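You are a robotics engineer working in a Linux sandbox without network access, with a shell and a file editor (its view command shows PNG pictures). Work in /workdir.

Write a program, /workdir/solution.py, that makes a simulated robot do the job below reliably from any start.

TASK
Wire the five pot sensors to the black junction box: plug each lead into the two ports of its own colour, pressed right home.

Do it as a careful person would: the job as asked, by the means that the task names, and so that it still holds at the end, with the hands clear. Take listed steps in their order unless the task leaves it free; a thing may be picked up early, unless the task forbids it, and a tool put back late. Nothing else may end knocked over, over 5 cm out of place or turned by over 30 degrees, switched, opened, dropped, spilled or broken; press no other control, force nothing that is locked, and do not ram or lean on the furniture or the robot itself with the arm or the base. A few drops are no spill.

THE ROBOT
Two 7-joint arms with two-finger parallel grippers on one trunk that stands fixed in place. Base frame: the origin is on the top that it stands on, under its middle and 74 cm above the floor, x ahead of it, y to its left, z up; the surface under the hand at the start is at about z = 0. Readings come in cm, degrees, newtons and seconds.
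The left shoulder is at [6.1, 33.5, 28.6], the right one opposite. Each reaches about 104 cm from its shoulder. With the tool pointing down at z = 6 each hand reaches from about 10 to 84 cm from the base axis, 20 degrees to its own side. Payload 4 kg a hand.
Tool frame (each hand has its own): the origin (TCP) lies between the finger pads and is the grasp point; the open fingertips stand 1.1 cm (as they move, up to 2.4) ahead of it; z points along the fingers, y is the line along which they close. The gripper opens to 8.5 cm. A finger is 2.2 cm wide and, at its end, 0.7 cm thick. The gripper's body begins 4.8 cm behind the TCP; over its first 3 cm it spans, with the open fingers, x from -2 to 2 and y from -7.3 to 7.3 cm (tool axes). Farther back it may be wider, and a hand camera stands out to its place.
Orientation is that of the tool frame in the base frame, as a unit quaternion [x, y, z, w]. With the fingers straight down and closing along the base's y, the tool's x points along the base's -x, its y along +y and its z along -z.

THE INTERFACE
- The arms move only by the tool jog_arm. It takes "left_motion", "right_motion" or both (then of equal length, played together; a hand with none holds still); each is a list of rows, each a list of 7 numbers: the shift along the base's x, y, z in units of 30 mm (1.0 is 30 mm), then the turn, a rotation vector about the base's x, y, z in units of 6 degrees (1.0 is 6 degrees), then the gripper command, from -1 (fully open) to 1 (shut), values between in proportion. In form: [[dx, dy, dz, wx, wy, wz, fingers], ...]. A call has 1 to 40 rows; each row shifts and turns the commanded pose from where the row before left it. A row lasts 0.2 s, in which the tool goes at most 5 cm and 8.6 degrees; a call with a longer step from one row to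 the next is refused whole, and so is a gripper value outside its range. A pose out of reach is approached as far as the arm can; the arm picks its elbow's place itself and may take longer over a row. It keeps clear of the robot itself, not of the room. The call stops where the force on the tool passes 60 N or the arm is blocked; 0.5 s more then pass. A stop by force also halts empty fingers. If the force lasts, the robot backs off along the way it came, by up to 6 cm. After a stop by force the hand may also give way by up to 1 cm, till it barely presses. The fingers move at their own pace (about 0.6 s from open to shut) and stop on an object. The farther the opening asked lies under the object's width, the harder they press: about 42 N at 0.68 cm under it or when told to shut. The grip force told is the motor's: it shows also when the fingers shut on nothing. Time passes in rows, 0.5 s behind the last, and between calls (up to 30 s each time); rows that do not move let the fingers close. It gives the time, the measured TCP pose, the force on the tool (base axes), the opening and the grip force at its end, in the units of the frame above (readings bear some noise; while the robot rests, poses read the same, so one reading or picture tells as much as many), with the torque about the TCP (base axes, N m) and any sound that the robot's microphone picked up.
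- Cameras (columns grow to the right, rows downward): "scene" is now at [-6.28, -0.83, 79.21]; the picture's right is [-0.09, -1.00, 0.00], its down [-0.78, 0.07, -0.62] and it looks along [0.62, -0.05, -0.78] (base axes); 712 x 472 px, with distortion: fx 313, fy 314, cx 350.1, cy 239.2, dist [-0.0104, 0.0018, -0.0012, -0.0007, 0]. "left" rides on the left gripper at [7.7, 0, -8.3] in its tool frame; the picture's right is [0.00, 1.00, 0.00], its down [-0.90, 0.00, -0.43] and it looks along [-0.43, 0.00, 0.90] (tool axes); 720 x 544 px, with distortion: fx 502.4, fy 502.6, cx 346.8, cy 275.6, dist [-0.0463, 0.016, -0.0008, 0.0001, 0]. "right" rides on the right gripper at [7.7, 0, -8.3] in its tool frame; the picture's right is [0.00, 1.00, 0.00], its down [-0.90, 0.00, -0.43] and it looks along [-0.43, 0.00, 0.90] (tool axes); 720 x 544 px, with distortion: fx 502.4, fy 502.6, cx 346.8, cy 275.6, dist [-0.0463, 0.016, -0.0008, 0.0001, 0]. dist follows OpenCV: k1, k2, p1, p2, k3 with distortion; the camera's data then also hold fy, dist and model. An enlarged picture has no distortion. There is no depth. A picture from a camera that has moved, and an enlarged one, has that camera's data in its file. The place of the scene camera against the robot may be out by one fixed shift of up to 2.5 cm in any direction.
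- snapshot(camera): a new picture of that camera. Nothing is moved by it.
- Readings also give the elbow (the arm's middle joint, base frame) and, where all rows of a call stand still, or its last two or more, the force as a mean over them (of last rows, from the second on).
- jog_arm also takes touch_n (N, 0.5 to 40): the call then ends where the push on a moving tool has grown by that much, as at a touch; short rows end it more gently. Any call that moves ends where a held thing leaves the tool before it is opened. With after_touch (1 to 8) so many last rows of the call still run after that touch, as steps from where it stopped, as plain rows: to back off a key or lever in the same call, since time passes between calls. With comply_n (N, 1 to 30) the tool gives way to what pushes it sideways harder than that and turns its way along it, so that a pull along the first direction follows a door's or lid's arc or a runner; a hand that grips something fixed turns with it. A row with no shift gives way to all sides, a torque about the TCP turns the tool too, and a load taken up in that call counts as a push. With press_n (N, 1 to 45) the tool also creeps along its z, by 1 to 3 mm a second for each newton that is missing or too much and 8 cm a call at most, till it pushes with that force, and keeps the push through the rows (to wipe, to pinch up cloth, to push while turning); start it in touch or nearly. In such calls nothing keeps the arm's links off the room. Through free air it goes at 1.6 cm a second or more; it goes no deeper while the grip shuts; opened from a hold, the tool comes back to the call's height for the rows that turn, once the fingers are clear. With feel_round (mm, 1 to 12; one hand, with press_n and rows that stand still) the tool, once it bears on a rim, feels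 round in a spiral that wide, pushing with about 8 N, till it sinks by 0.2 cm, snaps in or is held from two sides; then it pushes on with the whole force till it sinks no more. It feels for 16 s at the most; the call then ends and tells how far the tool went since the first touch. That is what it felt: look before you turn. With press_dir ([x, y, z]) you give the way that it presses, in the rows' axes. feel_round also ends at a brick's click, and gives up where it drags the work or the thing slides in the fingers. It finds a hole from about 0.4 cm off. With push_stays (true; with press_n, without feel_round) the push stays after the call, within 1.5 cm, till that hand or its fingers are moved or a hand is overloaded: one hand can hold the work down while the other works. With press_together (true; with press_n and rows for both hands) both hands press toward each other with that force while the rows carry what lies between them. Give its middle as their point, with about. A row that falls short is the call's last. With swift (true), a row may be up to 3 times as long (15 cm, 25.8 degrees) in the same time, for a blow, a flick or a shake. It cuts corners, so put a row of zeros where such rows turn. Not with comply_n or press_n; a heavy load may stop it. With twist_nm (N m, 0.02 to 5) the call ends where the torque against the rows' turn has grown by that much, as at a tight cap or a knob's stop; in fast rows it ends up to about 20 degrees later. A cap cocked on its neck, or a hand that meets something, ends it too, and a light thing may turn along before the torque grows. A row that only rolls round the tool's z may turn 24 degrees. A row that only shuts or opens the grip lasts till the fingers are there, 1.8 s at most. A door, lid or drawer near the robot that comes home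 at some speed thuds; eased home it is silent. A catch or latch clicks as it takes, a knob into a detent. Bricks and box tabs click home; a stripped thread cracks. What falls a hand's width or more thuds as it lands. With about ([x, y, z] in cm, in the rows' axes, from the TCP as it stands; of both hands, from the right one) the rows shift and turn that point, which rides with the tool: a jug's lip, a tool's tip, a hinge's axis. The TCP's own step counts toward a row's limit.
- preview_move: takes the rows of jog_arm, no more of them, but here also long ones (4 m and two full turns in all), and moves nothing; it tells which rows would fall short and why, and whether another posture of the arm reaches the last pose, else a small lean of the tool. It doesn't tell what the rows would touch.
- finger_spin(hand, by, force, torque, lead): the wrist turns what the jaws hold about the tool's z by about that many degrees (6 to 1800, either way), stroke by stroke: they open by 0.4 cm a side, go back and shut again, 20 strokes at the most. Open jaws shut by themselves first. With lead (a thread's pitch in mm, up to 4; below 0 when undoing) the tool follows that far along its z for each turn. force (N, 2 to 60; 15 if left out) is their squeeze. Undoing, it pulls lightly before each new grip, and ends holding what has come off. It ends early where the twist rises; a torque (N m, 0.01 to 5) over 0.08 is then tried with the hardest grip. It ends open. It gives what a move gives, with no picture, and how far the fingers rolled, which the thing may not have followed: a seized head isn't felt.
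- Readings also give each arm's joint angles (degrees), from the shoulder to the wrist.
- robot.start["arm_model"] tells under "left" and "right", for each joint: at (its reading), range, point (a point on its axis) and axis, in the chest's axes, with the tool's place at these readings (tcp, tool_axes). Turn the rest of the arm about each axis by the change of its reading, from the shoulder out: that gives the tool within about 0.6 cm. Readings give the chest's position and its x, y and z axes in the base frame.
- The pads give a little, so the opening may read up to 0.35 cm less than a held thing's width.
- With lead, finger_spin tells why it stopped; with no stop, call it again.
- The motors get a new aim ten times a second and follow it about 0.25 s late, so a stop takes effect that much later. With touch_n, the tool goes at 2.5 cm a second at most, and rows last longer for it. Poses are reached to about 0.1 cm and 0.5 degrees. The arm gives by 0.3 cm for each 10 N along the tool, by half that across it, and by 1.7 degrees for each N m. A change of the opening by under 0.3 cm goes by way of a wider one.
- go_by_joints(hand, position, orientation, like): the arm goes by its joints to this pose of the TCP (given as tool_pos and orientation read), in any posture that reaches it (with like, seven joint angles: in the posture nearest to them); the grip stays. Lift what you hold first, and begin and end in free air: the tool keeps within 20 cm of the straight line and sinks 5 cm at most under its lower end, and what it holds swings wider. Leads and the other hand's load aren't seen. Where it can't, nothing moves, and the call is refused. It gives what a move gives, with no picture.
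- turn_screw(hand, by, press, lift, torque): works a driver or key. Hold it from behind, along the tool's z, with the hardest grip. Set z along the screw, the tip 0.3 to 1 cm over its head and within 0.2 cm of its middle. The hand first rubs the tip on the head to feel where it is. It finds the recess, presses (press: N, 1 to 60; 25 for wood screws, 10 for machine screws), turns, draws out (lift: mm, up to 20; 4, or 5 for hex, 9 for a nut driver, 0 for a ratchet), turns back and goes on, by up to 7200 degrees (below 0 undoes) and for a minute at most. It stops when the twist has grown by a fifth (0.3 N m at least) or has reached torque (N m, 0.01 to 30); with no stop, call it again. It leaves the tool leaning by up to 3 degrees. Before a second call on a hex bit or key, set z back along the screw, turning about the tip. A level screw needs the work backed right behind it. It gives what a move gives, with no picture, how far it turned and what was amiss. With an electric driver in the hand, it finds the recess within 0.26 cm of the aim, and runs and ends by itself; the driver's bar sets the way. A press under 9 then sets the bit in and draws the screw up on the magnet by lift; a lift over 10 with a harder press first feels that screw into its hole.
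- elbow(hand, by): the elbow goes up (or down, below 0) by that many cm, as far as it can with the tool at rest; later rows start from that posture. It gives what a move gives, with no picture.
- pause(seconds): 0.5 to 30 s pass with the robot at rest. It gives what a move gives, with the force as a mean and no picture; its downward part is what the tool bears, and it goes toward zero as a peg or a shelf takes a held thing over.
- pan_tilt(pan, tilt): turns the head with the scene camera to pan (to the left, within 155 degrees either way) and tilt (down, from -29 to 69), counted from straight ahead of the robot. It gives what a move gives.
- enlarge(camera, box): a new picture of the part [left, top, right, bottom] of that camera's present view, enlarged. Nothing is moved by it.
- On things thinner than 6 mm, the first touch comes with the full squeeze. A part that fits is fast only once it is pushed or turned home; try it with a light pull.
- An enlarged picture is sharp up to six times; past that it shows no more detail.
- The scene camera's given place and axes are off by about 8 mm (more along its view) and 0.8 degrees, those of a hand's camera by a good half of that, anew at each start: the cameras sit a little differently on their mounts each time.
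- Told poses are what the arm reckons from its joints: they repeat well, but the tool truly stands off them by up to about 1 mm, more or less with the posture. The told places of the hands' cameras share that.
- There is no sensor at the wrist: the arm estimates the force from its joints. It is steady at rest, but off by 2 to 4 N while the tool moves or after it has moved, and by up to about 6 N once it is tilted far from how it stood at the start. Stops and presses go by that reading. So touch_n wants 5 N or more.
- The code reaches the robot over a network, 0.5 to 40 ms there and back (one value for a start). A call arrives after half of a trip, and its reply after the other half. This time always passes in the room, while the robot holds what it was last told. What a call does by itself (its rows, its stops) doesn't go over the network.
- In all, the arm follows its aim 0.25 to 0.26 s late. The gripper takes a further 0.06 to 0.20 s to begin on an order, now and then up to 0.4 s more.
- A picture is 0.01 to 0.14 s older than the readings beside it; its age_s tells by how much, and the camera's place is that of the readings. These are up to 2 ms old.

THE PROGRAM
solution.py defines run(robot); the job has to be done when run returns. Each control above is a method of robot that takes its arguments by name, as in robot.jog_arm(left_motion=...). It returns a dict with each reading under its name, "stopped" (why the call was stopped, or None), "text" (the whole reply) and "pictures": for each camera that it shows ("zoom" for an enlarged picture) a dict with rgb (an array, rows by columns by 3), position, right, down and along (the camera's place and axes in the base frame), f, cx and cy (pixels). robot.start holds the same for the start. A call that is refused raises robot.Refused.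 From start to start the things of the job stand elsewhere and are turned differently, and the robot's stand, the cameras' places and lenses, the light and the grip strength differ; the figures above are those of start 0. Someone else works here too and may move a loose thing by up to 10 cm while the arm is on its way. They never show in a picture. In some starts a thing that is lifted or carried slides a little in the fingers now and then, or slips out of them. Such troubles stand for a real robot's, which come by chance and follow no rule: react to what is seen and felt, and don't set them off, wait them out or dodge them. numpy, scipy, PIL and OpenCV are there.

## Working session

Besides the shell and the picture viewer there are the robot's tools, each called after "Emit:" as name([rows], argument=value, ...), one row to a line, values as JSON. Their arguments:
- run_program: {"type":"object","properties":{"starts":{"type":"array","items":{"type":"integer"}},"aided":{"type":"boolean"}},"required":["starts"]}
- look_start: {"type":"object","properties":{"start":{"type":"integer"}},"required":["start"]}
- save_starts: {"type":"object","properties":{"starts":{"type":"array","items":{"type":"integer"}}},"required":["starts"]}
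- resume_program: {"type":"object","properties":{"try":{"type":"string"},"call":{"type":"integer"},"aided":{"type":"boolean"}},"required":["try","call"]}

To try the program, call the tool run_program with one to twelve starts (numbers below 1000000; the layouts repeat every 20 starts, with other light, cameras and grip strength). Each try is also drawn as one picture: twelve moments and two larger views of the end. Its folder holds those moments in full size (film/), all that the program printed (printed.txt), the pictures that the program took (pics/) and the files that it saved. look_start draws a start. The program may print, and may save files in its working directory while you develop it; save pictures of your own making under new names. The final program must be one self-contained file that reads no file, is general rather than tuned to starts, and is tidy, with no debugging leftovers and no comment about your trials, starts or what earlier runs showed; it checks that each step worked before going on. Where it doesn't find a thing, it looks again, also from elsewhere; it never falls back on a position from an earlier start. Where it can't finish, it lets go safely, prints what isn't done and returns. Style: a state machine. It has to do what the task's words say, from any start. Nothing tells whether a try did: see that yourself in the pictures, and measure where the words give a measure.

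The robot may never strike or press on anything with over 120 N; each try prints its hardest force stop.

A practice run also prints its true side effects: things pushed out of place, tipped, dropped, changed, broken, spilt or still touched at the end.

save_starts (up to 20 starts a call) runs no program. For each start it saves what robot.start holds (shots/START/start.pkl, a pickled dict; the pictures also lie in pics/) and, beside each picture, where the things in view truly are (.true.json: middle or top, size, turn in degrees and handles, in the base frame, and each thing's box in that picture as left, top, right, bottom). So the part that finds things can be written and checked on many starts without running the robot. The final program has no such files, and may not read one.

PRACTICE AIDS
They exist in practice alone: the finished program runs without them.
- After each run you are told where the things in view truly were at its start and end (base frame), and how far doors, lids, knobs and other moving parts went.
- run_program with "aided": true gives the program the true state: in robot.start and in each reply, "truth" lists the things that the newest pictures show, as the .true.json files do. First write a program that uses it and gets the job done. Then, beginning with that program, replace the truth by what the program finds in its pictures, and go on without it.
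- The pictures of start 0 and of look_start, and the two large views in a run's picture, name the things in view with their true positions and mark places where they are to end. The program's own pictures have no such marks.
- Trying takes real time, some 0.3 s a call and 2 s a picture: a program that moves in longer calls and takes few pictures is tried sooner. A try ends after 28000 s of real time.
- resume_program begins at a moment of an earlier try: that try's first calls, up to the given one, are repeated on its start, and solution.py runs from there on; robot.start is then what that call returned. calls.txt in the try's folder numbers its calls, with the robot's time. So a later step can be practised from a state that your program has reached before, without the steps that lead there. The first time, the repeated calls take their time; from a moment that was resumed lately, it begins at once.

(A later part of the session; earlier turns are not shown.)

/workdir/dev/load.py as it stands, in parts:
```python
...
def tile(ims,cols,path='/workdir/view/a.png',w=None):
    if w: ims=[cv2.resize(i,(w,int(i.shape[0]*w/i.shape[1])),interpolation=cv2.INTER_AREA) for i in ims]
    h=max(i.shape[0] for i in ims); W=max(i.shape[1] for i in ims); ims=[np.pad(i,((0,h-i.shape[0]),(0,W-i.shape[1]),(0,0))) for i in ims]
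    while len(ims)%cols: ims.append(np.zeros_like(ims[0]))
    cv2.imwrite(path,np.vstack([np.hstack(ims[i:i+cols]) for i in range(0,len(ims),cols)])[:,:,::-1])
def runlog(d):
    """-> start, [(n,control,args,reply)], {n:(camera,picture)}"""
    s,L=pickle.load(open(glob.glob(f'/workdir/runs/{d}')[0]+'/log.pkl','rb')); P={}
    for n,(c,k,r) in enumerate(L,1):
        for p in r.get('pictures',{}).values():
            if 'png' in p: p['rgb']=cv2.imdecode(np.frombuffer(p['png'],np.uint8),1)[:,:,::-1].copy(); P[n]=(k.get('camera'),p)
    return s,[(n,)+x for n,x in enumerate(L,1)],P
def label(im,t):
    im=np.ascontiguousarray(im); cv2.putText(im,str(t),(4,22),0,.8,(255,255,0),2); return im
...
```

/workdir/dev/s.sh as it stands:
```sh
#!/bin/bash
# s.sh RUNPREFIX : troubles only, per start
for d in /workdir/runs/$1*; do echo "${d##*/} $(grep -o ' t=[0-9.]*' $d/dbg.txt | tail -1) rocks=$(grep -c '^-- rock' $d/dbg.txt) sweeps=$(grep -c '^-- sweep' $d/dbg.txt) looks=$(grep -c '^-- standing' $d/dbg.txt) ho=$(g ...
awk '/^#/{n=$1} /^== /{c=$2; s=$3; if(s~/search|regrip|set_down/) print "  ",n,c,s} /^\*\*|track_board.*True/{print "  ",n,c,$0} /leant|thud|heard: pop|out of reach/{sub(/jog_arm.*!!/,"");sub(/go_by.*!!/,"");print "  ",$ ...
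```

Emit:
run_program(starts=[220,221,222,223,224,225,228,231,236,237,238,239])

```text
start 220: the program ran to its end; ended at 456 s after 225 calls; force stops 0; side effects: none; picture: runs/027_start220/film.png
truly, at the start (base frame, cm): red lead middle [73.1, 46.2, 0.2]; red plug middle [64.2, 39.5, 0.7], turned 117.0 degrees; red plug middle [62.4, 43.1, 0.7], turned 117.0 degrees; yellow lead middle [66.5, -34.9, 0.3]; yellow plug middle [58.7, -43.9, 0.7], turned 129.0 degrees; yellow plug middle [55.5, -36.9, 0.7], turned 117.0 degrees; green lead middle [29.9, -36.4, 0.3]; green plug middle [30.1, -25.3, 0.7], turned -10.0 degrees; green plug middle [34.0, -26.1, 0.7], turned -10.0 degrees; blue lead middle [62.8, -46.7, 0.9]; blue plug middle [52.5, -48.7, 0.7], turned -57.0 degrees; blue plug middle [54.0, -40.6, 0.8], turned 139.0 degrees; white lead middle [59.5, 46.1, 0.3]; white plug middle [48.3, 46.4, 0.7], turned 55.0 degrees; white plug middle [50.8, 49.5, 0.7], turned 53.0 degrees; sensor bar middle [54.3, 4.0, 2.7], turned 95.0 degrees
truly, at the end (base frame, cm): red lead middle [62.4, -8.6, 10.4]; red plug middle [53.6, -8.9, 5.3], turned -25.0 degrees; red plug middle [61.7, 0.1, 5.2], turned -120.0 degrees; yellow lead middle [66.5, -34.9, 0.3]; yellow plug middle [58.7, -43.9, 0.7], turned 129.0 degrees; yellow plug middle [55.5, -36.9, 0.7], turned 117.0 degrees; green lead middle [60.1, 3.0, 7.1]; green plug middle [62.1, -4.5, 5.1], turned -111.0 degrees; green plug middle [52.5, 3.9, 5.3], turned -10.0 degrees; blue lead middle [62.8, -46.7, 0.9]; blue plug middle [52.5, -48.7, 0.7], turned -57.0 degrees; blue plug middle [54.0, -40.6, 0.8], turned 139.0 degrees; white lead middle [59.5, 46.2, 0.3]; white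 plug middle [48.3, 46.4, 0.7], turned 56.0 degrees; white plug middle [50.8, 49.5, 0.7], turned 54.0 degrees; sensor bar middle [54.3, 4.0, 2.7], turned 95.0 degrees
Not pressed home: the yellow lead's junction box plug, the yellow lead's sensor plug, the

start 221: the program ran to its end; ended at 471 s after 229 calls; force stops 0; side effects: none; picture: runs/027_start221/film.png
truly, at the start (base frame, cm): red lead middle [65.8, 36.0, 0.3]; red plug middle [57.8, 28.3, 0.7], turned 126.0 degrees; red plug middle [55.6, 31.6, 0.7], turned 126.0 degrees; yellow lead middle [69.3, -32.6, 0.2]; yellow plug middle [61.0, -40.0, 0.7], turned 118.0 degrees; yellow plug middle [58.9, -36.6, 0.7], turned 120.0 degrees; green lead middle [35.6, -60.2, 0.3]; green plug middle [36.7, -49.2, 0.7], turned -15.0 degrees; green plug middle [40.5, -50.3, 0.7], turned -15.0 degrees; blue lead middle [56.5, -51.9, 0.3]; blue plug middle [48.2, -59.2, 0.7], turned 123.0 degrees; blue plug middle [46.2, -55.8, 0.7], turned 123.0 degrees; white lead middle [47.9, 39.8, 0.3]; white plug middle [38.1, 34.8, 0.7], turned 108.0 degrees; white plug middle [36.9, 38.6, 0.7], turned 108.0 degrees; sensor bar middle [50.5, -4.9, 2.7], turned 72.0 degrees
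truly, at the end (base frame, cm): red lead middle [53.3, -19.6, 10.6]; red plug middle [44.8, -16.5, 5.3], turned -34.0 degrees; red plug middle [55.7, -11.5, 5.1], turned -129.0 degrees; yellow lead middle [69.3, -32.6, 0.2]; yellow plug middle [61.0, -40.0, 0.7], turned 118.0 degrees; yellow plug middle [58.9, -36.6, 0.7], turned 120.0 degrees; green lead middle [55.4, -8.1, 7.0]; green plug middle [54.3, -15.8, 5.2], turned -121.0 degrees; green plug middle [48.8, -4.4, 5.3], turned -19.0 degrees; blue lead middle [56.5, -51.9, 0.3]; blue plug middle [48.2, -59.2, 0.7], turned 123.0 degrees; blue plug middle [46.2, -55.8, 0.7], turned 123.0 degrees; white lead middle [47.7, 40.4, 0.3]; white plug middle [38.1, 34.8, 0.7], turned 112.0 degrees; white plug middle [36.9, 38.6, 0.7], turned 106.0 degrees; sensor bar middle [50.5, -4.9, 2.7], turned 72.0 degrees
Not pressed home: the yellow lead's junction box plug, the yellow lead's sensor plug, the

start 222: the program ran to its end; ended at 503 s after 235 calls; force stops 0; side effects: none; picture: runs/027_start222/film.png
truly, at the start (base frame, cm): red lead middle [73.3, 54.8, 0.2]; red plug middle [62.5, 52.4, 0.7], turned 91.0 degrees; red plug middle [62.3, 56.4, 0.7], turned 92.0 degrees; yellow lead middle [73.4, -32.6, 0.2]; yellow plug middle [62.9, -29.0, 0.7], turned 64.0 degrees; yellow plug middle [64.9, -25.5, 0.7], turned 59.0 degrees; green lead middle [47.3, -27.3, 0.3]; green plug middle [39.5, -19.4, 0.7], turned 36.0 degrees; green plug middle [42.8, -17.2, 0.7], turned 36.0 degrees; blue lead middle [69.7, -44.6, 0.3]; blue plug middle [59.0, -41.6, 0.7], turned 65.0 degrees; blue plug middle [60.8, -38.0, 0.7], turned 65.0 degrees; white lead middle [70.6, 65.9, 0.3]; white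 plug middle [60.3, 61.9, 0.7], turned 103.0 degrees; white plug middle [59.6, 65.8, 0.7], turned 103.0 degrees; sensor bar middle [53.0, 17.0, 2.7], turned 105.0 degrees
truly, at the end (base frame, cm): red lead middle [63.0, 5.8, 8.7]; red plug middle [54.7, 4.2, 5.3], turned -13.0 degrees; red plug middle [61.0, 14.4, 5.1], turned -150.0 degrees; yellow lead middle [73.4, -32.6, 0.2]; yellow plug middle [62.9, -29.0, 0.7], turned 64.0 degrees; yellow plug middle [64.9, -25.5, 0.7], turned 59.0 degrees; green lead middle [59.0, 16.9, 7.0]; green plug middle [62.2, 10.0, 5.1], turned -109.0 degrees; green plug middle [51.3, 16.5, 5.3], turned -18.0 degrees; blue lead middle [69.7, -44.6, 0.3]; blue plug middle [59.0, -41.6, 0.7], turned 65.0 degrees; blue plug middle [60.8, -38.0, 0.7], turned 65.0 degrees; white lead middle [70.6, 65.9, 0.3]; white plug middle [60.3, 61.9, 0.7], turned 103.0 degrees; white plug middle [59.6, 65.8, 0.7], turned 103.0 degrees; sensor bar middle [53.0, 17.0, 2.7], turned 105.0 degrees
Not pressed home: the yellow lead's junction box plug, the yellow lead's sensor plug, the

start 223: the program ran to its end; ended at 1013 s after 610 calls; force stops 0; side effects: none; picture: runs/027_start223/film.png
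truly, at the start (base frame, cm): red lead middle [48.9, 36.0, 0.3]; red plug middle [37.8, 34.8, 0.7], turned 87.0 degrees; red plug middle [38.1, 38.8, 0.7], turned 88.0 degrees; yellow lead middle [61.2, -30.2, 0.3]; yellow plug middle [52.8, -37.3, 0.7], turned 122.0 degrees; yellow plug middle [50.8, -33.9, 0.7], turned 125.0 degrees; green lead middle [46.1, -35.3, 0.3]; green plug middle [50.9, -25.7, 0.7], turned -29.0 degrees; green plug middle [54.3, -27.7, 0.7], turned -28.0 degrees; blue lead middle [64.2, -52.5, 0.3]; blue plug middle [53.2, -51.4, 0.7], turned 76.0 degrees; blue plug middle [54.3, -47.5, 0.7], turned 76.0 degrees; white lead middle [57.8, 40.5, 0.3]; white plug middle [47.3, 43.9, 0.7], turned 63.0 degrees; white plug middle [49.2, 47.4, 0.7], turned 63.0 degrees; sensor bar middle [52.7, 5.2, 2.7], turned 82.0 degrees
truly, at the end (base frame, cm): red lead middle [34.0, 8.6, 1.9]; red plug middle [32.1, 13.4, 0.7], turned -77.0 degrees; red plug middle [40.6, 18.7, 0.7], turned -145.0 degrees; yellow lead middle [61.2, -30.2, 0.3]; yellow plug middle [52.8, -37.3, 0.7], turned 122.0 degrees; yellow plug middle [50.8, -33.9, 0.7], turned 121.0 degrees; green lead middle [50.7, -4.5, 8.4]; green plug middle [50.9, 5.5, 5.3], turned -9.0 degrees; green plug middle [58.3, -4.9, 5.2], turned -119.0 degrees; blue lead middle [64.2, -52.5, 0.3]; blue plug middle [53.2, -51.4, 0.7], turned 76.0 degrees; blue plug middle [54.3, -47.5, 0.7], turned 76.0 degrees; white lead middle [57.9, 10.9, 14.9]; white plug middle [52.8, 18.1, 5.3], turned -10.0 degrees; white plug middle [59.6, 4.2, 5.1], turned -123.0 degrees; sensor bar middle [52.7, 5.2, 2.7], turned 82.0 degrees
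Not pressed home: the red lead's junction box plug, the red lead's sensor plug, the yellow

start 224: the program ran to its end; ended at 1261 s after 701 calls; force stops 0; side effects: none; picture: runs/027_start224/film.png
truly, at the start (base frame, cm): red lead middle [49.0, 42.4, 0.3]; red plug middle [38.0, 41.3, 0.7], turned 88.0 degrees; red plug middle [38.2, 45.3, 0.7], turned 88.0 degrees; yellow lead middle [66.7, -29.7, 0.3]; yellow plug middle [56.3, -33.7, 0.7], turned 102.0 degrees; yellow plug middle [55.6, -29.8, 0.7], turned 102.0 degrees; green lead middle [39.2, -31.5, 0.3]; green plug middle [39.4, -20.4, 0.7], turned -10.0 degrees; green plug middle [43.3, -21.2, 0.7], turned -10.0 degrees; blue lead middle [70.9, -49.5, 0.3]; blue plug middle [60.0, -48.0, 0.7], turned 74.0 degrees; blue plug middle [61.2, -44.2, 0.7], turned 74.0 degrees; white lead middle [51.9, 62.7, 0.3]; white plug middle [41.9, 57.9, 0.7], turned 107.0 degrees; white plug middle [40.9, 61.8, 0.7], turned 107.0 degrees; sensor bar middle [52.5, 12.8, 2.7], turned 91.0 degrees
truly, at the end (base frame, cm): red lead middle [37.8, 9.2, 1.4]; red plug middle [27.0, 5.0, 0.7], turned 17.0 degrees; red plug middle [39.1, 25.2, 0.8], turned -128.0 degrees; yellow lead middle [59.9, 8.1, 8.8]; yellow plug middle [50.8, 6.4, 5.3], turned 43.0 degrees; yellow plug middle [59.5, 17.5, 5.1], turned -116.0 degrees; green lead middle [46.3, 21.0, 5.0]; green plug middle [48.4, 30.4, 1.3], turned 111.0 degrees; green plug middle [40.1, 9.1, 1.1], turned 62.0 degrees; blue lead middle [70.9, -49.5, 0.3]; blue plug middle [60.0, -48.0, 0.7], turned 74.0 degrees; blue plug middle [61.2, -44.2, 0.7], turned 74.0 degrees; white lead middle [55.8, 21.8, 6.6]; white plug middle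 [59.5, 12.9, 5.1], turned -78.0 degrees; white plug middle [50.5, 25.6, 5.4], turned 4.0 degrees
Not pressed home: the red lead's junction box plug, the red lead's sensor plug, the green

start 225: the program ran to its end; ended at 1502 s after 897 calls; force stops 0; side effects: yellow lead sensor is still touched; yellow lead box is still touched; picture: runs/027_start225/film.png
truly, at the start (base frame, cm): red lead middle [73.6, 47.9, 0.2]; red plug middle [63.2, 44.0, 0.7], turned 99.0 degrees; red plug middle [62.5, 47.9, 0.7], turned 100.0 degrees; yellow lead middle [64.5, -25.6, 0.3]; yellow plug middle [56.7, -33.4, 0.7], turned 127.0 degrees; yellow plug middle [54.4, -30.2, 0.7], turned 127.0 degrees; green lead middle [36.6, -29.1, 0.3]; green plug middle [33.2, -18.5, 0.7], turned 9.0 degrees; green plug middle [37.2, -18.1, 0.7], turned 8.0 degrees; blue lead middle [64.3, -48.0, 0.3]; blue plug middle [53.3, -46.2, 0.7], turned 72.0 degrees; blue plug middle [54.7, -42.5, 0.7], turned 72.0 degrees; white lead middle [55.9, 63.4, 0.3]; white plug middle [44.9, 62.9, 0.7], turned 84.0 degrees; white plug middle [45.4, 66.9, 0.7], turned 83.0 degrees; sensor bar middle [50.2, 10.1, 2.7], turned 99.0 degrees
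truly, at the end (base frame, cm): red lead middle [19.8, 12.4, 0.4]; red plug middle [26.9, 15.1, 1.0], turned -163.0 degrees; red plug middle [22.7, 22.9, 0.7], turned -147.0 degrees; yellow lead middle [35.6, -5.2, 23.0]; yellow plug middle [33.9, -20.2, 31.1], turned -113.0 degrees; yellow plug middle [31.5, 8.1, 14.1], turned -119.0 degrees; green lead middle [24.4, 14.9, 2.1]; green plug middle [31.3, 11.9, 0.7], turned -53.0 degrees; green plug middle [26.8, 7.2, 0.7], turned -114.0 degrees; blue lead middle [64.3, -48.0, 0.3]; blue plug middle [53.3, -46.2, 0.7], turned 72.0 degrees; blue plug middle [54.7, -42.5, 0.7], turned 72.0 degrees; white lead middle [51.8, 21.8, 6.5]; white plug middle [57.7, 14.1, 5.1], turned -74.0 degrees; white plug middle [45.8, 24.1, 5.3], turned 17.0 degrees; sensor bar middle [51.0, 12.2, 2.7], turned 106.0 degrees
crash

start 228: the program ran to its end; ended at 447 s after 212 calls; force stops 0; side effects: none; picture: runs/027_start228/film.png
truly, at the start (base frame, cm): red lead middle [71.0, 60.5, 0.3]; red plug middle [63.8, 52.1, 0.7], turned 131.0 degrees; red plug middle [61.2, 55.2, 0.7], turned 131.0 degrees; yellow lead middle [67.8, -17.1, 0.3]; yellow plug middle [60.1, -25.1, 0.7], turned 127.0 degrees; yellow plug middle [57.8, -21.8, 0.7], turned 127.0 degrees; green lead middle [33.1, -27.4, 0.3]; green plug middle [27.7, -17.8, 0.7], turned 21.0 degrees; green plug middle [31.4, -16.5, 0.7], turned 21.0 degrees; blue lead middle [59.9, -42.5, 0.3]; blue plug middle [48.9, -42.4, 0.7], turned 81.0 degrees; blue plug middle [49.6, -38.5, 0.7], turned 81.0 degrees; white lead middle [57.8, 60.3, 0.3]; white plug middle [46.9, 58.2, 0.7], turned 92.0 degrees; white plug middle [46.9, 62.2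, 0.7], turned 92.0 degrees; sensor bar middle [50.4, 13.8, 2.7], turned 113.0 degrees
truly, at the end (base frame, cm): red lead middle [62.0, 4.2, 10.3]; red plug middle [53.8, 1.3, 5.3], turned -10.0 degrees; red plug middle [58.7, 12.3, 5.1], turned -117.0 degrees; yellow lead middle [67.8, -17.1, 0.3]; yellow plug middle [60.1, -25.1, 0.7], turned 127.0 degrees; yellow plug middle [57.8, -21.8, 0.7], turned 127.0 degrees; green lead middle [54.4, 12.6, 6.8]; green plug middle [60.5, 8.1, 5.1], turned -106.0 degrees; green plug middle [48.8, 13.0, 5.3], turned -35.0 degrees; blue lead middle [59.9, -42.5, 0.3]; blue plug middle [48.9, -42.4, 0.7], turned 81.0 degrees; blue plug middle [49.6, -38.5, 0.7], turned 81.0 degrees; white lead middle [57.8, 60.5, 0.3]; white plug middle [46.8, 58.3, 0.7], turned 98.0 degrees; white plug middle [46.9, 62.2, 0.7], turned 93.0 degrees
Not pressed home: the yellow lead's junction box plug, the yellow lead's sensor plug, the

start 231: the program ran to its end; ended at 438 s after 218 calls; force stops 0; side effects: none; picture: runs/027_start231/film.png
truly, at the start (base frame, cm): red lead middle [52.6, 46.8, 0.4]; red plug middle [44.6, 39.0, 0.7], turned 107.0 degrees; red plug middle [42.4, 42.4, 0.7], turned 126.0 degrees; yellow lead middle [65.2, -38.3, 0.3]; yellow plug middle [54.8, -42.3, 0.7], turned 102.0 degrees; yellow plug middle [54.1, -38.3, 0.7], turned 103.0 degrees; green lead middle [31.7, -54.2, 0.3]; green plug middle [27.1, -44.1, 0.7], turned 16.0 degrees; green plug middle [31.0, -43.2, 0.7], turned 16.0 degrees; blue lead middle [75.5, -62.7, 0.0]; blue plug middle [64.4, -63.3, 0.7], turned 72.0 degrees; blue plug middle [64.9, -59.3, 0.7], turned 75.0 degrees; white lead middle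 [48.6, 41.1, 0.3]; white plug middle [40.8, 33.2, 0.7], turned 127.0 degrees; white plug middle [38.5, 36.5, 0.7], turned 127.0 degrees; sensor bar middle [50.5, -2.6, 2.7], turned 66.0 degrees
truly, at the end (base frame, cm): red lead middle [51.6, -16.8, 12.1]; red plug middle [43.6, -13.5, 5.3], turned -26.0 degrees; red plug middle [55.0, -9.7, 5.1], turned -130.0 degrees; yellow lead middle [65.2, -38.3, 0.3]; yellow plug middle [54.8, -42.3, 0.7], turned 102.0 degrees; yellow plug middle [54.1, -38.3, 0.7], turned 103.0 degrees; green lead middle [52.5, -6.2, 6.7]; green plug middle [53.1, -13.9, 5.1], turned -121.0 degrees; green plug middle [48.9, -1.9, 5.3], turned -40.0 degrees; blue lead middle [75.5, -62.7, 0.0]; blue plug middle [64.4, -63.3, 0.7], turned 72.0 degrees; blue plug middle [64.9, -59.3, 0.7], turned 75.0 degrees; white lead middle [48.5, 41.2, 0.3]; white plug middle [40.8, 33.2, 0.7], turned 126.0 degrees; white plug middle [38.5, 36.6, 0.7], turned 131.0 degrees; sensor bar middle [50.5, -2.6, 2.7], turned 66.0 degrees
Not pressed home: the yellow lead's junction box plug, the yellow lead's sensor plug, the

start 236: the program ran to its end; ended at 420 s after 204 calls; force stops 0; side effects: none; picture: runs/027_start236/film.png
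truly, at the start (base frame, cm): red lead middle [67.5, 31.6, 0.3]; red plug middle [60.1, 23.3, 0.7], turned 130.0 degrees; red plug middle [57.7, 26.4, 0.7], turned 130.0 degrees; yellow lead middle [72.4, -45.7, 0.3]; yellow plug middle [62.6, -50.9, 0.7], turned 109.0 degrees; yellow plug middle [61.4, -47.1, 0.7], turned 110.0 degrees; green lead middle [29.9, -50.5, 0.3]; green plug middle [31.1, -39.5, 0.7], turned -15.0 degrees; green plug middle [34.9, -40.7, 0.7], turned -15.0 degrees; blue lead middle [71.2, -59.3, 0.3]; blue plug middle [60.5, -62.2, 0.7], turned 96.0 degrees; blue plug middle [60.2, -58.2, 0.7], turned 97.0 degrees; white lead middle [56.3, 42.9, 0.3]; white plug middle [46.3, 38.3, 0.7], turned 106.0 degrees; white plug middle [45.3, 42.2, 0.7], turned 106.0 degrees; sensor bar middle [51.3, -3.7, 2.7], turned 88.0 degrees
truly, at the end (base frame, cm): red lead middle [57.3, -17.5, 7.4]; red plug middle [49.1, -16.4, 5.3], turned -33.0 degrees; red plug middle [58.2, -8.6, 5.1], turned 179.0 degrees; yellow lead middle [72.4, -45.7, 0.3]; yellow plug middle [62.6, -50.9, 0.7], turned 109.0 degrees; yellow plug middle [61.4, -47.1, 0.7], turned 110.0 degrees; green lead middle [57.0, -5.7, 6.9]; green plug middle [58.0, -13.1, 5.1], turned -114.0 degrees; green plug middle [49.6, -3.6, 5.3], turned -21.0 degrees; blue lead middle [71.2, -59.3, 0.3]; blue plug middle [60.5, -62.2, 0.7], turned 96.0 degrees; blue plug middle [60.2, -58.2, 0.7], turned 97.0 degrees; white lead middle [56.2, 43.2, 0.3]; white plug middle [46.2, 38.3, 0.7], turned 111.0 degrees; white plug middle [45.3, 42.2, 0.7], turned 107.0 degrees; sensor bar middle [51.3, -3.7, 2.7], turned 88.0 degrees
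Not pressed home: the yellow lead's junction box plug, the yellow lead's sensor plug, the

start 237: the program ran to its end; ended at 1024 s after 597 calls; force stops 0; side effects: none; picture: runs/027_start237/film.png
truly, at the start (base frame, cm): red lead middle [56.7, 34.4, 0.3]; red plug middle [45.7, 33.7, 0.7], turned 85.0 degrees; red plug middle [46.1, 37.6, 0.7], turned 85.0 degrees; yellow lead middle [66.5, -35.4, 0.3]; yellow plug middle [55.9, -38.7, 0.7], turned 99.0 degrees; yellow plug middle [55.5, -34.7, 0.7], turned 99.0 degrees; green lead middle [37.0, -39.4, 0.3]; green plug middle [38.3, -28.4, 0.7], turned -15.0 degrees; green plug middle [42.1, -29.6, 0.7], turned -15.0 degrees; blue lead middle [62.8, -54.1, 0.3]; blue plug middle [51.7, -54.0, 0.7], turned 81.0 degrees; blue plug middle [52.5, -50.1, 0.7], turned 81.0 degrees; white lead middle [53.6, 50.1, 0.3]; white plug middle [43.1, 53.7, 0.7], turned 62.0 degrees; white plug middle [45.1, 57.2, 0.7], turned 62.0 degrees; sensor bar middle [50.2, 3.4, 2.7], turned 88.0 degrees
truly, at the end (base frame, cm): red lead middle [33.6, 5.7, 0.9]; red plug middle [36.4, -1.3, 0.7], turned 138.0 degrees; red plug middle [33.6, -2.6, 1.2], turned 41.0 degrees; yellow lead middle [66.5, -35.4, 0.3]; yellow plug middle [55.9, -38.7, 0.7], turned 99.0 degrees; yellow plug middle [55.5, -34.7, 0.7], turned 99.0 degrees; green lead middle [55.9, 1.5, 7.2]; green plug middle [56.9, -6.0, 5.1], turned -121.0 degrees; green plug middle [48.4, 3.5, 5.3], turned -23.0 degrees; blue lead middle [62.8, -54.1, 0.3]; blue plug middle [51.7, -54.0, 0.7], turned 81.0 degrees; blue plug middle [52.5, -50.1, 0.7], turned 81.0 degrees; white lead middle [53.9, 12.0, 6.6]; white plug middle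 [57.2, 3.1, 5.1], turned -74.0 degrees; white plug middle [48.9, 16.3, 5.4], turned -2.0 degrees; sensor bar middle [50.2, 3.4, 2.7], turned 88.0 degrees
Not pressed home: the red lead's junction box plug, the red lead's sensor plug, the yellow

start 238: the program ran to its end; ended at 459 s after 215 calls; force stops 0; side effects: none; picture: runs/027_start238/film.png
truly, at the start (base frame, cm): red lead middle [70.8, 63.1, 0.3]; red plug middle [63.1, 55.0, 0.7], turned 128.0 degrees; red plug middle [60.8, 58.2, 0.7], turned 128.0 degrees; yellow lead middle [68.1, -22.8, 0.3]; yellow plug middle [57.1, -23.3, 0.7], turned 84.0 degrees; yellow plug middle [57.6, -19.3, 0.7], turned 84.0 degrees; green lead middle [24.1, -20.8, 0.3]; green plug middle [28.0, -10.5, 0.7], turned -29.0 degrees; green plug middle [31.4, -12.5, 0.7], turned -29.0 degrees; blue lead middle [70.0, -34.3, 0.3]; blue plug middle [62.0, -42.0, 0.7], turned 125.0 degrees; blue plug middle [59.8, -38.7, 0.7], turned 125.0 degrees; white lead middle [49.4, 67.2, 0.3]; white plug middle [39.7, 61.8, 0.7], turned 110.0 degrees; white plug middle [38.5, 65.6, 0.7], turned 110.0 degrees; sensor bar middle [51.5, 14.2, 2.7], turned 111.0 degrees
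truly, at the end (base frame, cm): red lead middle [63.0, 4.3, 9.3]; red plug middle [54.4, 1.7, 5.3], turned -14.0 degrees; red plug middle [59.7, 12.4, 5.1], turned -104.0 degrees; yellow lead middle [68.1, -22.8, 0.3]; yellow plug middle [57.1, -23.3, 0.7], turned 84.0 degrees; yellow plug middle [57.6, -19.3, 0.7], turned 84.0 degrees; green lead middle [57.6, 14.7, 7.0]; green plug middle [61.3, 8.1, 5.1], turned -104.0 degrees; green plug middle [49.9, 13.6, 5.3], turned -6.0 degrees; blue lead middle [70.0, -34.3, 0.3]; blue plug middle [62.0, -42.0, 0.7], turned 125.0 degrees; blue plug middle [59.8, -38.7, 0.7], turned 125.0 degrees; white lead middle [49.1, 67.9, 0.3]; white plug middle [39.6, 62.0, 0.7], turned 122.0 degrees; white plug middle [38.5, 65.6, 0.7], turned 110.0 degrees
Not pressed home: the yellow lead's junction box plug, the yellow lead's sensor plug, the

start 239: the program ran to its end; ended at 1092 s after 654 calls; force stops 0; side effects: none; picture: runs/027_start239/film.png
truly, at the start (base frame, cm): red lead middle [74.7, 51.1, 0.1]; red plug middle [64.4, 47.0, 0.7], turned 96.0 degrees; red plug middle [63.6, 51.0, 0.7], turned 97.0 degrees; yellow lead middle [59.1, -15.6, 0.3]; yellow plug middle [49.9, -21.8, 0.7], turned 116.0 degrees; yellow plug middle [48.3, -18.1, 0.7], turned 116.0 degrees; green lead middle [33.1, -27.4, 0.3]; green plug middle [35.2, -16.5, 0.7], turned -20.0 degrees; green plug middle [38.9, -18.0, 0.7], turned -20.0 degrees; blue lead middle [65.3, -42.5, 0.3]; blue plug middle [54.3, -43.4, 0.7], turned 86.0 degrees; blue plug middle [54.7, -39.4, 0.7], turned 86.0 degrees; white lead middle [60.1, 68.1, 0.3]; white plug middle [50.0, 63.6, 0.7], turned 105.0 degrees; white plug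 middle [49.0, 67.5, 0.7], turned 105.0 degrees; sensor bar middle [50.9, 17.1, 2.7], turned 113.0 degrees
truly, at the end (base frame, cm): red lead middle [20.5, 11.5, 0.7]; red plug middle [26.8, 13.9, 0.7], turned -177.0 degrees; red plug middle [27.0, 20.3, 0.7], turned 174.0 degrees; yellow lead middle [59.1, -15.6, 0.3]; yellow plug middle [49.9, -21.8, 0.7], turned 116.0 degrees; yellow plug middle [48.3, -18.1, 0.7], turned 116.0 degrees; green lead middle [57.1, 17.6, 7.6]; green plug middle [61.0, 11.3, 5.1], turned -103.0 degrees; green plug middle [49.3, 16.4, 5.3], turned -10.0 degrees; blue lead middle [65.3, -42.5, 0.3]; blue plug middle [54.3, -43.4, 0.7], turned 86.0 degrees; blue plug middle [54.7, -39.4, 0.7], turned 86.0 degrees; white lead middle [50.6, 26.6, 6.6]; white plug middle [57.4, 19.8, 5.1], turned -57.0 degrees; white plug middle [44.3, 28.2, 5.3], turned 26.0 degrees; sensor bar middle [50.9, 17.1, 2.7], turned 113.0 degrees
Not pressed home: the red lead's junction box plug, the red lead's sensor plug, the yellow
```

```bash
cd /workdir; for r in 223 237 239; do N=22 W=150 dev/s.sh 027_start$r; done
```

```text
027_start223  t=1013.1 rocks=1 sweeps=4 looks=61 ho=12 | Not pressed home: the red lead's junction box plug, the red lead's sensor plug, the yellow
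   #159 red ** INJECT right drops
   #161  heard: thud
   #162 red ** carry_to_port : the held thing left the tool
   #222 red ** hand_over : the free plug does not stand still on its pin
   #285 red ** hand_over : the free plug does not stand still on its pin
   #290 red set_down
   #294 red search
   #358 red ** hand_over : the free plug does not stand still on its pin
   #406 red ** hand_over : the free plug does not stand still on its pin
   #410 red set_down
   #414 red search
   #468 red ** hand_over : the free plug does not stand still on its pin
   #519 red ** hand_over : the free plug does not stand still on its pin
   #523 red set_down
027_start237  t=1023.7 rocks=4 sweeps=4 looks=52 ho=12 | Not pressed home: the red lead's junction box plug, the red lead's sensor plug, the yellow
   #140 red ** INJECT right drops
   #142  heard: thud
   #143 red ** hand_over : the held thing left the tool
   #147 red search
   #207 red ** hand_over : the free plug does not stand still on its pin
   #212 red set_down
   #216 red search
   #280 red ** hand_over : the free plug does not stand still on its pin
   #338 red ** hand_over : the free plug does not stand still on its pin
   #342 red set_down
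   #346 red search
   #437 red ** hand_over : the free plug does not stand still on its pin
   #490 red ** hand_over : the free plug does not stand still on its pin
   #494 red set_down
   #498 red search
   #509 red ** pick_up : no plug of the lead is within reach
027_start239  t=1091.9 rocks=0 sweeps=4 looks=71 ho=13 | Not pressed home: the red lead's junction box plug, the red lead's sensor plug, the yellow
   #154 red ** hand_over : the free plug does not stand still on its pin
   #199 red ** hand_over : the free plug does not stand still on its pin
   #204 red set_down
   #208 red search
   #293 red ** hand_over : the free plug does not stand still on its pin
   #354 red ** hand_over : the free plug does not stand still on its pin
   #359 red set_down
   #363 red search
   #453 red ** hand_over : the free plug does not stand still on its pin
   #498 red ** hand_over : the free plug does not stand still on its pin
   #503 red set_down
   #507 red search
   #563 red ** hand_over : the free plug does not stand still on its pin
   #568 red set_down
```

```bash
cd /workdir && for r in 224 225; do N=22 W=150 dev/s.sh 027_start$r; done; for r in 220 221 222 228 231 236 238; do N=4 W=110 dev/s.sh 027_start$r | cut -c1-110; done
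```

```text
027_start224  t=1261.1 rocks=1 sweeps=7 looks=55 ho=13 | Not pressed home: the red lead's junction box plug, the red lead's sensor plug, the green 
   #179 red ** INJECT right drops
   #182 red ** carry_to_port : the held thing left the tool
   #186 red regrip
   #194  heard: pop
   #202  heard: pop
   #206  heard: pop
   #250 red ** hand_over : the free plug does not stand still on its pin
   #299 red ** hand_over : the free plug does not stand still on its pin
   #304 red set_down
   #308 red search
   #370 red ** hand_over : the free plug does not stand still on its pin
   #422 red ** hand_over : the free plug does not stand still on its pin
   #426 red set_down
   #430 red search
   #492 red ** hand_over : the free plug does not stand still on its pin
   #496 red set_down
   #585 green regrip
   #593 green ** regrip : the right hand does not hold the plug alone
   #597 green regrip
   #604 green ** regrip : the right hand does not hold the plug alone
   #607 green regrip
   #614 green ** regrip : the right hand does not hold the plug alone
027_start225  t=1501.6 rocks=0 sweeps=5 looks=90 ho=17 | crash
   #162 red ** INJECT right drops
   #164  heard: thud
   #175 red ** carry_to_port : the right hand does not hold the plug alone
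   #178 red regrip
   #186  heard: pop
   #193 red ** regrip : stopped in row 1 (left hand): the held thing left the tool
   #195  heard: pop
   #197  heard: pop
   #245 red ** hand_over : the free plug does not stand still on its pin
   #302 red ** hand_over : the free plug stands out of reach
   ** hand_over : the free plug stands out of reach
   PRINT red, hand_over: the free plug stands out of reach
   #307 red set_down
   #311 red search
   #385 red ** hand_over : the free plug does not stand still on its pin
   #438 red ** hand_over : the free plug does not stand still on its pin
   #442 red set_down
   #503  left hand out of reach, approached as far as the arm can: row 7 (row 7: joint 6 at its end (1 is at the shoulder); short by 0.4 cm and 0.0 de
   #504  left hand out of reach, approached as far as the arm can: row 2 (row 2: joint 6 at its end (1 is at the shoulder); short by 0.5 cm and 0.0 de
   #504 white ** hand_over : the left hand fell short
   #553 white -- track_board[] -> True 
   #593 green regrip
027_start220  t=455.9 rocks=1 sweeps=4 looks=5 ho=4 | Not pressed home: the yellow lead's junction box plug, t
   #114 red ** INJECT left drops
   #116  heard: thud
   #117 red ** pick_up : the held thing left the tool
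   #120 red search
027_start221  t=471.4 rocks=4 sweeps=4 looks=6 ho=5 | Not pressed home: the yellow lead's junction box plug, t
   #164 red ** INJECT left drops
   #166  heard: thud
   #167 red ** carry_to_port : the held thing left the tool
027_start222  t=503.1 rocks=0 sweeps=4 looks=5 ho=5 | Not pressed home: the yellow lead's junction box plug, t
   #118 red ** INJECT left drops
   #120  heard: thud
   #121 red ** hand_over : the held thing left the tool
   #125 red search
027_start228  t=447.0 rocks=0 sweeps=4 looks=5 ho=5 | Not pressed home: the yellow lead's junction box plug, t
   #129 red ** INJECT right drops
   #132 red ** hand_over : the held thing left the tool
027_start231  t=438.1 rocks=0 sweeps=4 looks=6 ho=5 | Not pressed home: the yellow lead's junction box plug, t
   #138 red ** INJECT right drops
   #140  heard: thud
   #141 red ** lay_down : the held thing left the tool
027_start236  t=420.1 rocks=0 sweeps=4 looks=6 ho=4 | Not pressed home: the yellow lead's junction box plug, t
   #137 red ** INJECT left drops
   #139  heard: thud
   #140 red ** lay_down : the held thing left the tool
027_start238  t=459.2 rocks=0 sweeps=4 looks=5 ho=5 | Not pressed home: the yellow lead's junction box plug, t
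   #150 red ** INJECT left drops
   #153 red ** carry_to_port : the held thing left the tool
```

```bash
cd /workdir && cat > dev/st.py <<'E'
import sys,re; sys.path.insert(0,'/workdir/dev')
from load import *
def sheet(specs,cols=6,w=300):
    ims=[]
    for r,a,b in specs:
        s,L,P=runlog(r)
        ims+=[label(cv2.resize(P[n][1]['rgb'],(w,int(w*.755))),f'{r[-3:]}#{n}') for n in sorted(P) if a<=n<=b]
    tile(ims,cols)
if __name__=='__main__': sheet(eval(sys.argv[1]),*map(int,sys.argv[2:]))
E
sed -n '/== red pick_up/,/#154/p' runs/027_start239/dbg.txt | cut -c1-130 | sed 's/ J\[.*//; s/TRUTH.*//; s/ F\[.*//' | grep -v enlarge | head -60; python dev/st.py "[('027_start239',100,155)]"
```

```text
== red pick_up held={}
#107 jog_arm 1.3s t=240.2 L[39.99, 47.98, 30.02]
#108 go_by_joints 5.2s t=244.9 L[69.18, 52.14, 22.78]
#109 snapshot 1.7s
#110 jog_arm 2.4s t=246.8 L[64.37, 47.06, 8.71]
#112 jog_arm 1.9s t=248.6 L[64.31, 47.07, 2.62]
#113 jog_arm 2.2s t=249.7 L[64.32, 47.06, 2.72]
#114 jog_arm 14.7s t=255.2 L[32.96, 47.08, 43.48]
== red hand_over held={'left': 'Plug([0.01 0.   2.03],[-1.   -0.    0.01])'}
#115 jog_arm 4.6s t=256.2 R[39.01, 13.74, 22.71]
#116 go_by_joints 8.4s t=258.8 R[24.11, 10.2, 12.98]
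#117 go_by_joints 18.6s t=264.6 L[36.86, 20.92, 43.63]
#118 jog_arm 5.8s t=266.6 L[36.87, 20.92, 40.55]
#119 jog_arm 9.6s t=269.9 L[36.87, 20.89, 38.91]
#120 jog_arm 7.4s t=272.0 L[39.23, 22.87, 38.69]
#121 jog_arm 2.2s t=273.2 L[39.2, 22.85, 38.71]
-- standing_plug['right'] -> None 
#123 jog_arm 1.6s t=274.1 R[24.14, 10.2, 12.98]
#124 jog_arm 2.7s t=275.0 L[39.15, 22.94, 38.14]
#125 jog_arm 2.3s t=276.1 L[39.15, 22.91, 38.14]
-- standing_plug['right'] -> None 
#127 jog_arm 1.7s t=277.0 R[23.99, 10.19, 12.97]
#128 jog_arm 2.6s t=278.0 L[39.19, 22.79, 37.56]
#129 jog_arm 2.2s t=279.1 L[39.18, 22.82, 37.59]
-- standing_plug['right'] -> None 
#131 jog_arm 1.3s t=280.0 R[24.11, 10.2, 13.1]
#132 jog_arm 3.1s t=280.9 L[39.16, 22.91, 36.9]
#133 jog_arm 2.7s t=282.0 L[39.16, 22.9, 36.93]
-- standing_plug['right'] -> None 
#135 jog_arm 1.4s t=282.9 R[24.18, 10.2, 12.96]
#136 jog_arm 2.2s t=283.9 L[39.18, 22.88, 36.34]
#137 jog_arm 1.8s t=285.0 L[39.17, 22.88, 36.37]
-- standing_plug['right'] -> None 
#139 jog_arm 1.3s t=285.9 R[24.08, 10.29, 12.96]
#140 jog_arm 2.3s t=286.8 L[39.19, 22.79, 35.72]
#141 jog_arm 3.2s t=287.9 L[39.18, 22.8, 35.75]
-- standing_plug['right'] -> None 
#143 jog_arm 1.3s t=288.9 R[24.11, 10.2, 13.09]
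#144 jog_arm 2.8s t=289.8 L[39.16, 22.95, 35.14]
#145 jog_arm 1.8s t=290.9 L[39.16, 22.92, 35.16]
-- standing_plug['right'] -> None 
#147 jog_arm 1.2s t=291.8 R[24.1, 10.19, 12.94]
#148 jog_arm 2.3s t=292.8 L[39.22, 22.81, 34.53]
#149 jog_arm 1.4s t=293.9 L[39.21, 22.83, 34.56]
-- standing_plug['right'] -> None 
#151 jog_arm 1.3s t=294.8 R[24.13, 10.19, 12.97]
#152 jog_arm 1.9s t=295.7 L[39.14, 22.88, 33.89]
#153 jog_arm 1.9s t=296.8 L[39.15, 22.86, 33.92]
== red pick_up held={}
== red search held={}
#209 jog_arm 0.9s t=370.7 R[36.05, -23.99, 29.98]
#210 go_by_joints 4.2s t=374.3 L[50.46, 58.2, 33.4]
#211 snapshot 1.7s
#212 go_by_joints 1.5s t=375.8 L[37.6, 58.19, 33.97]
#213 snapshot 1.8s
#214 go_by_joints 6.3s t=380.8 L[31.51, 18.57, 33.82]
#215 snapshot 2.7s
== red pick_up held={}
#216 jog_arm 1.2s t=381.9 L[31.52, 18.59, 33.82]
#217 go_by_joints 4.8s t=386.2 L[27.74, -1.88, 24.87]
```

View /workdir/view/a.png

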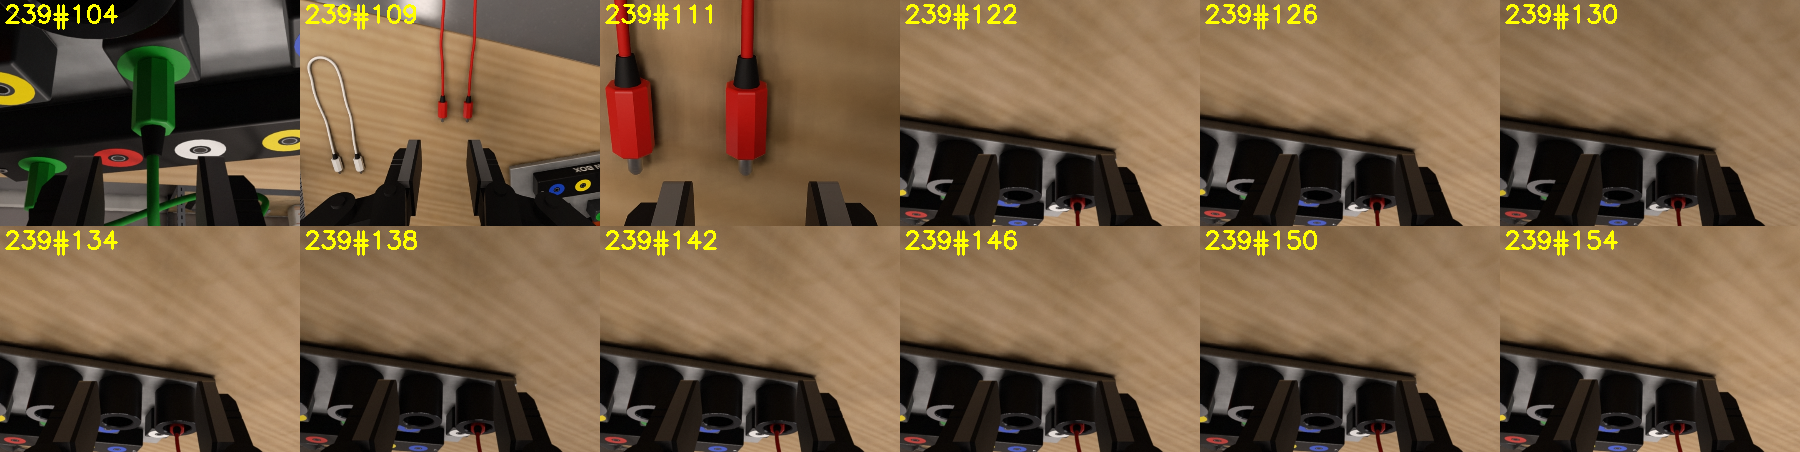

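```bash
cd /workdir && python dev/st.py "[('027_start239',215,262),('027_start223',160,195),('027_start237',143,182)]" 8 225
```

```text
(no output)
```

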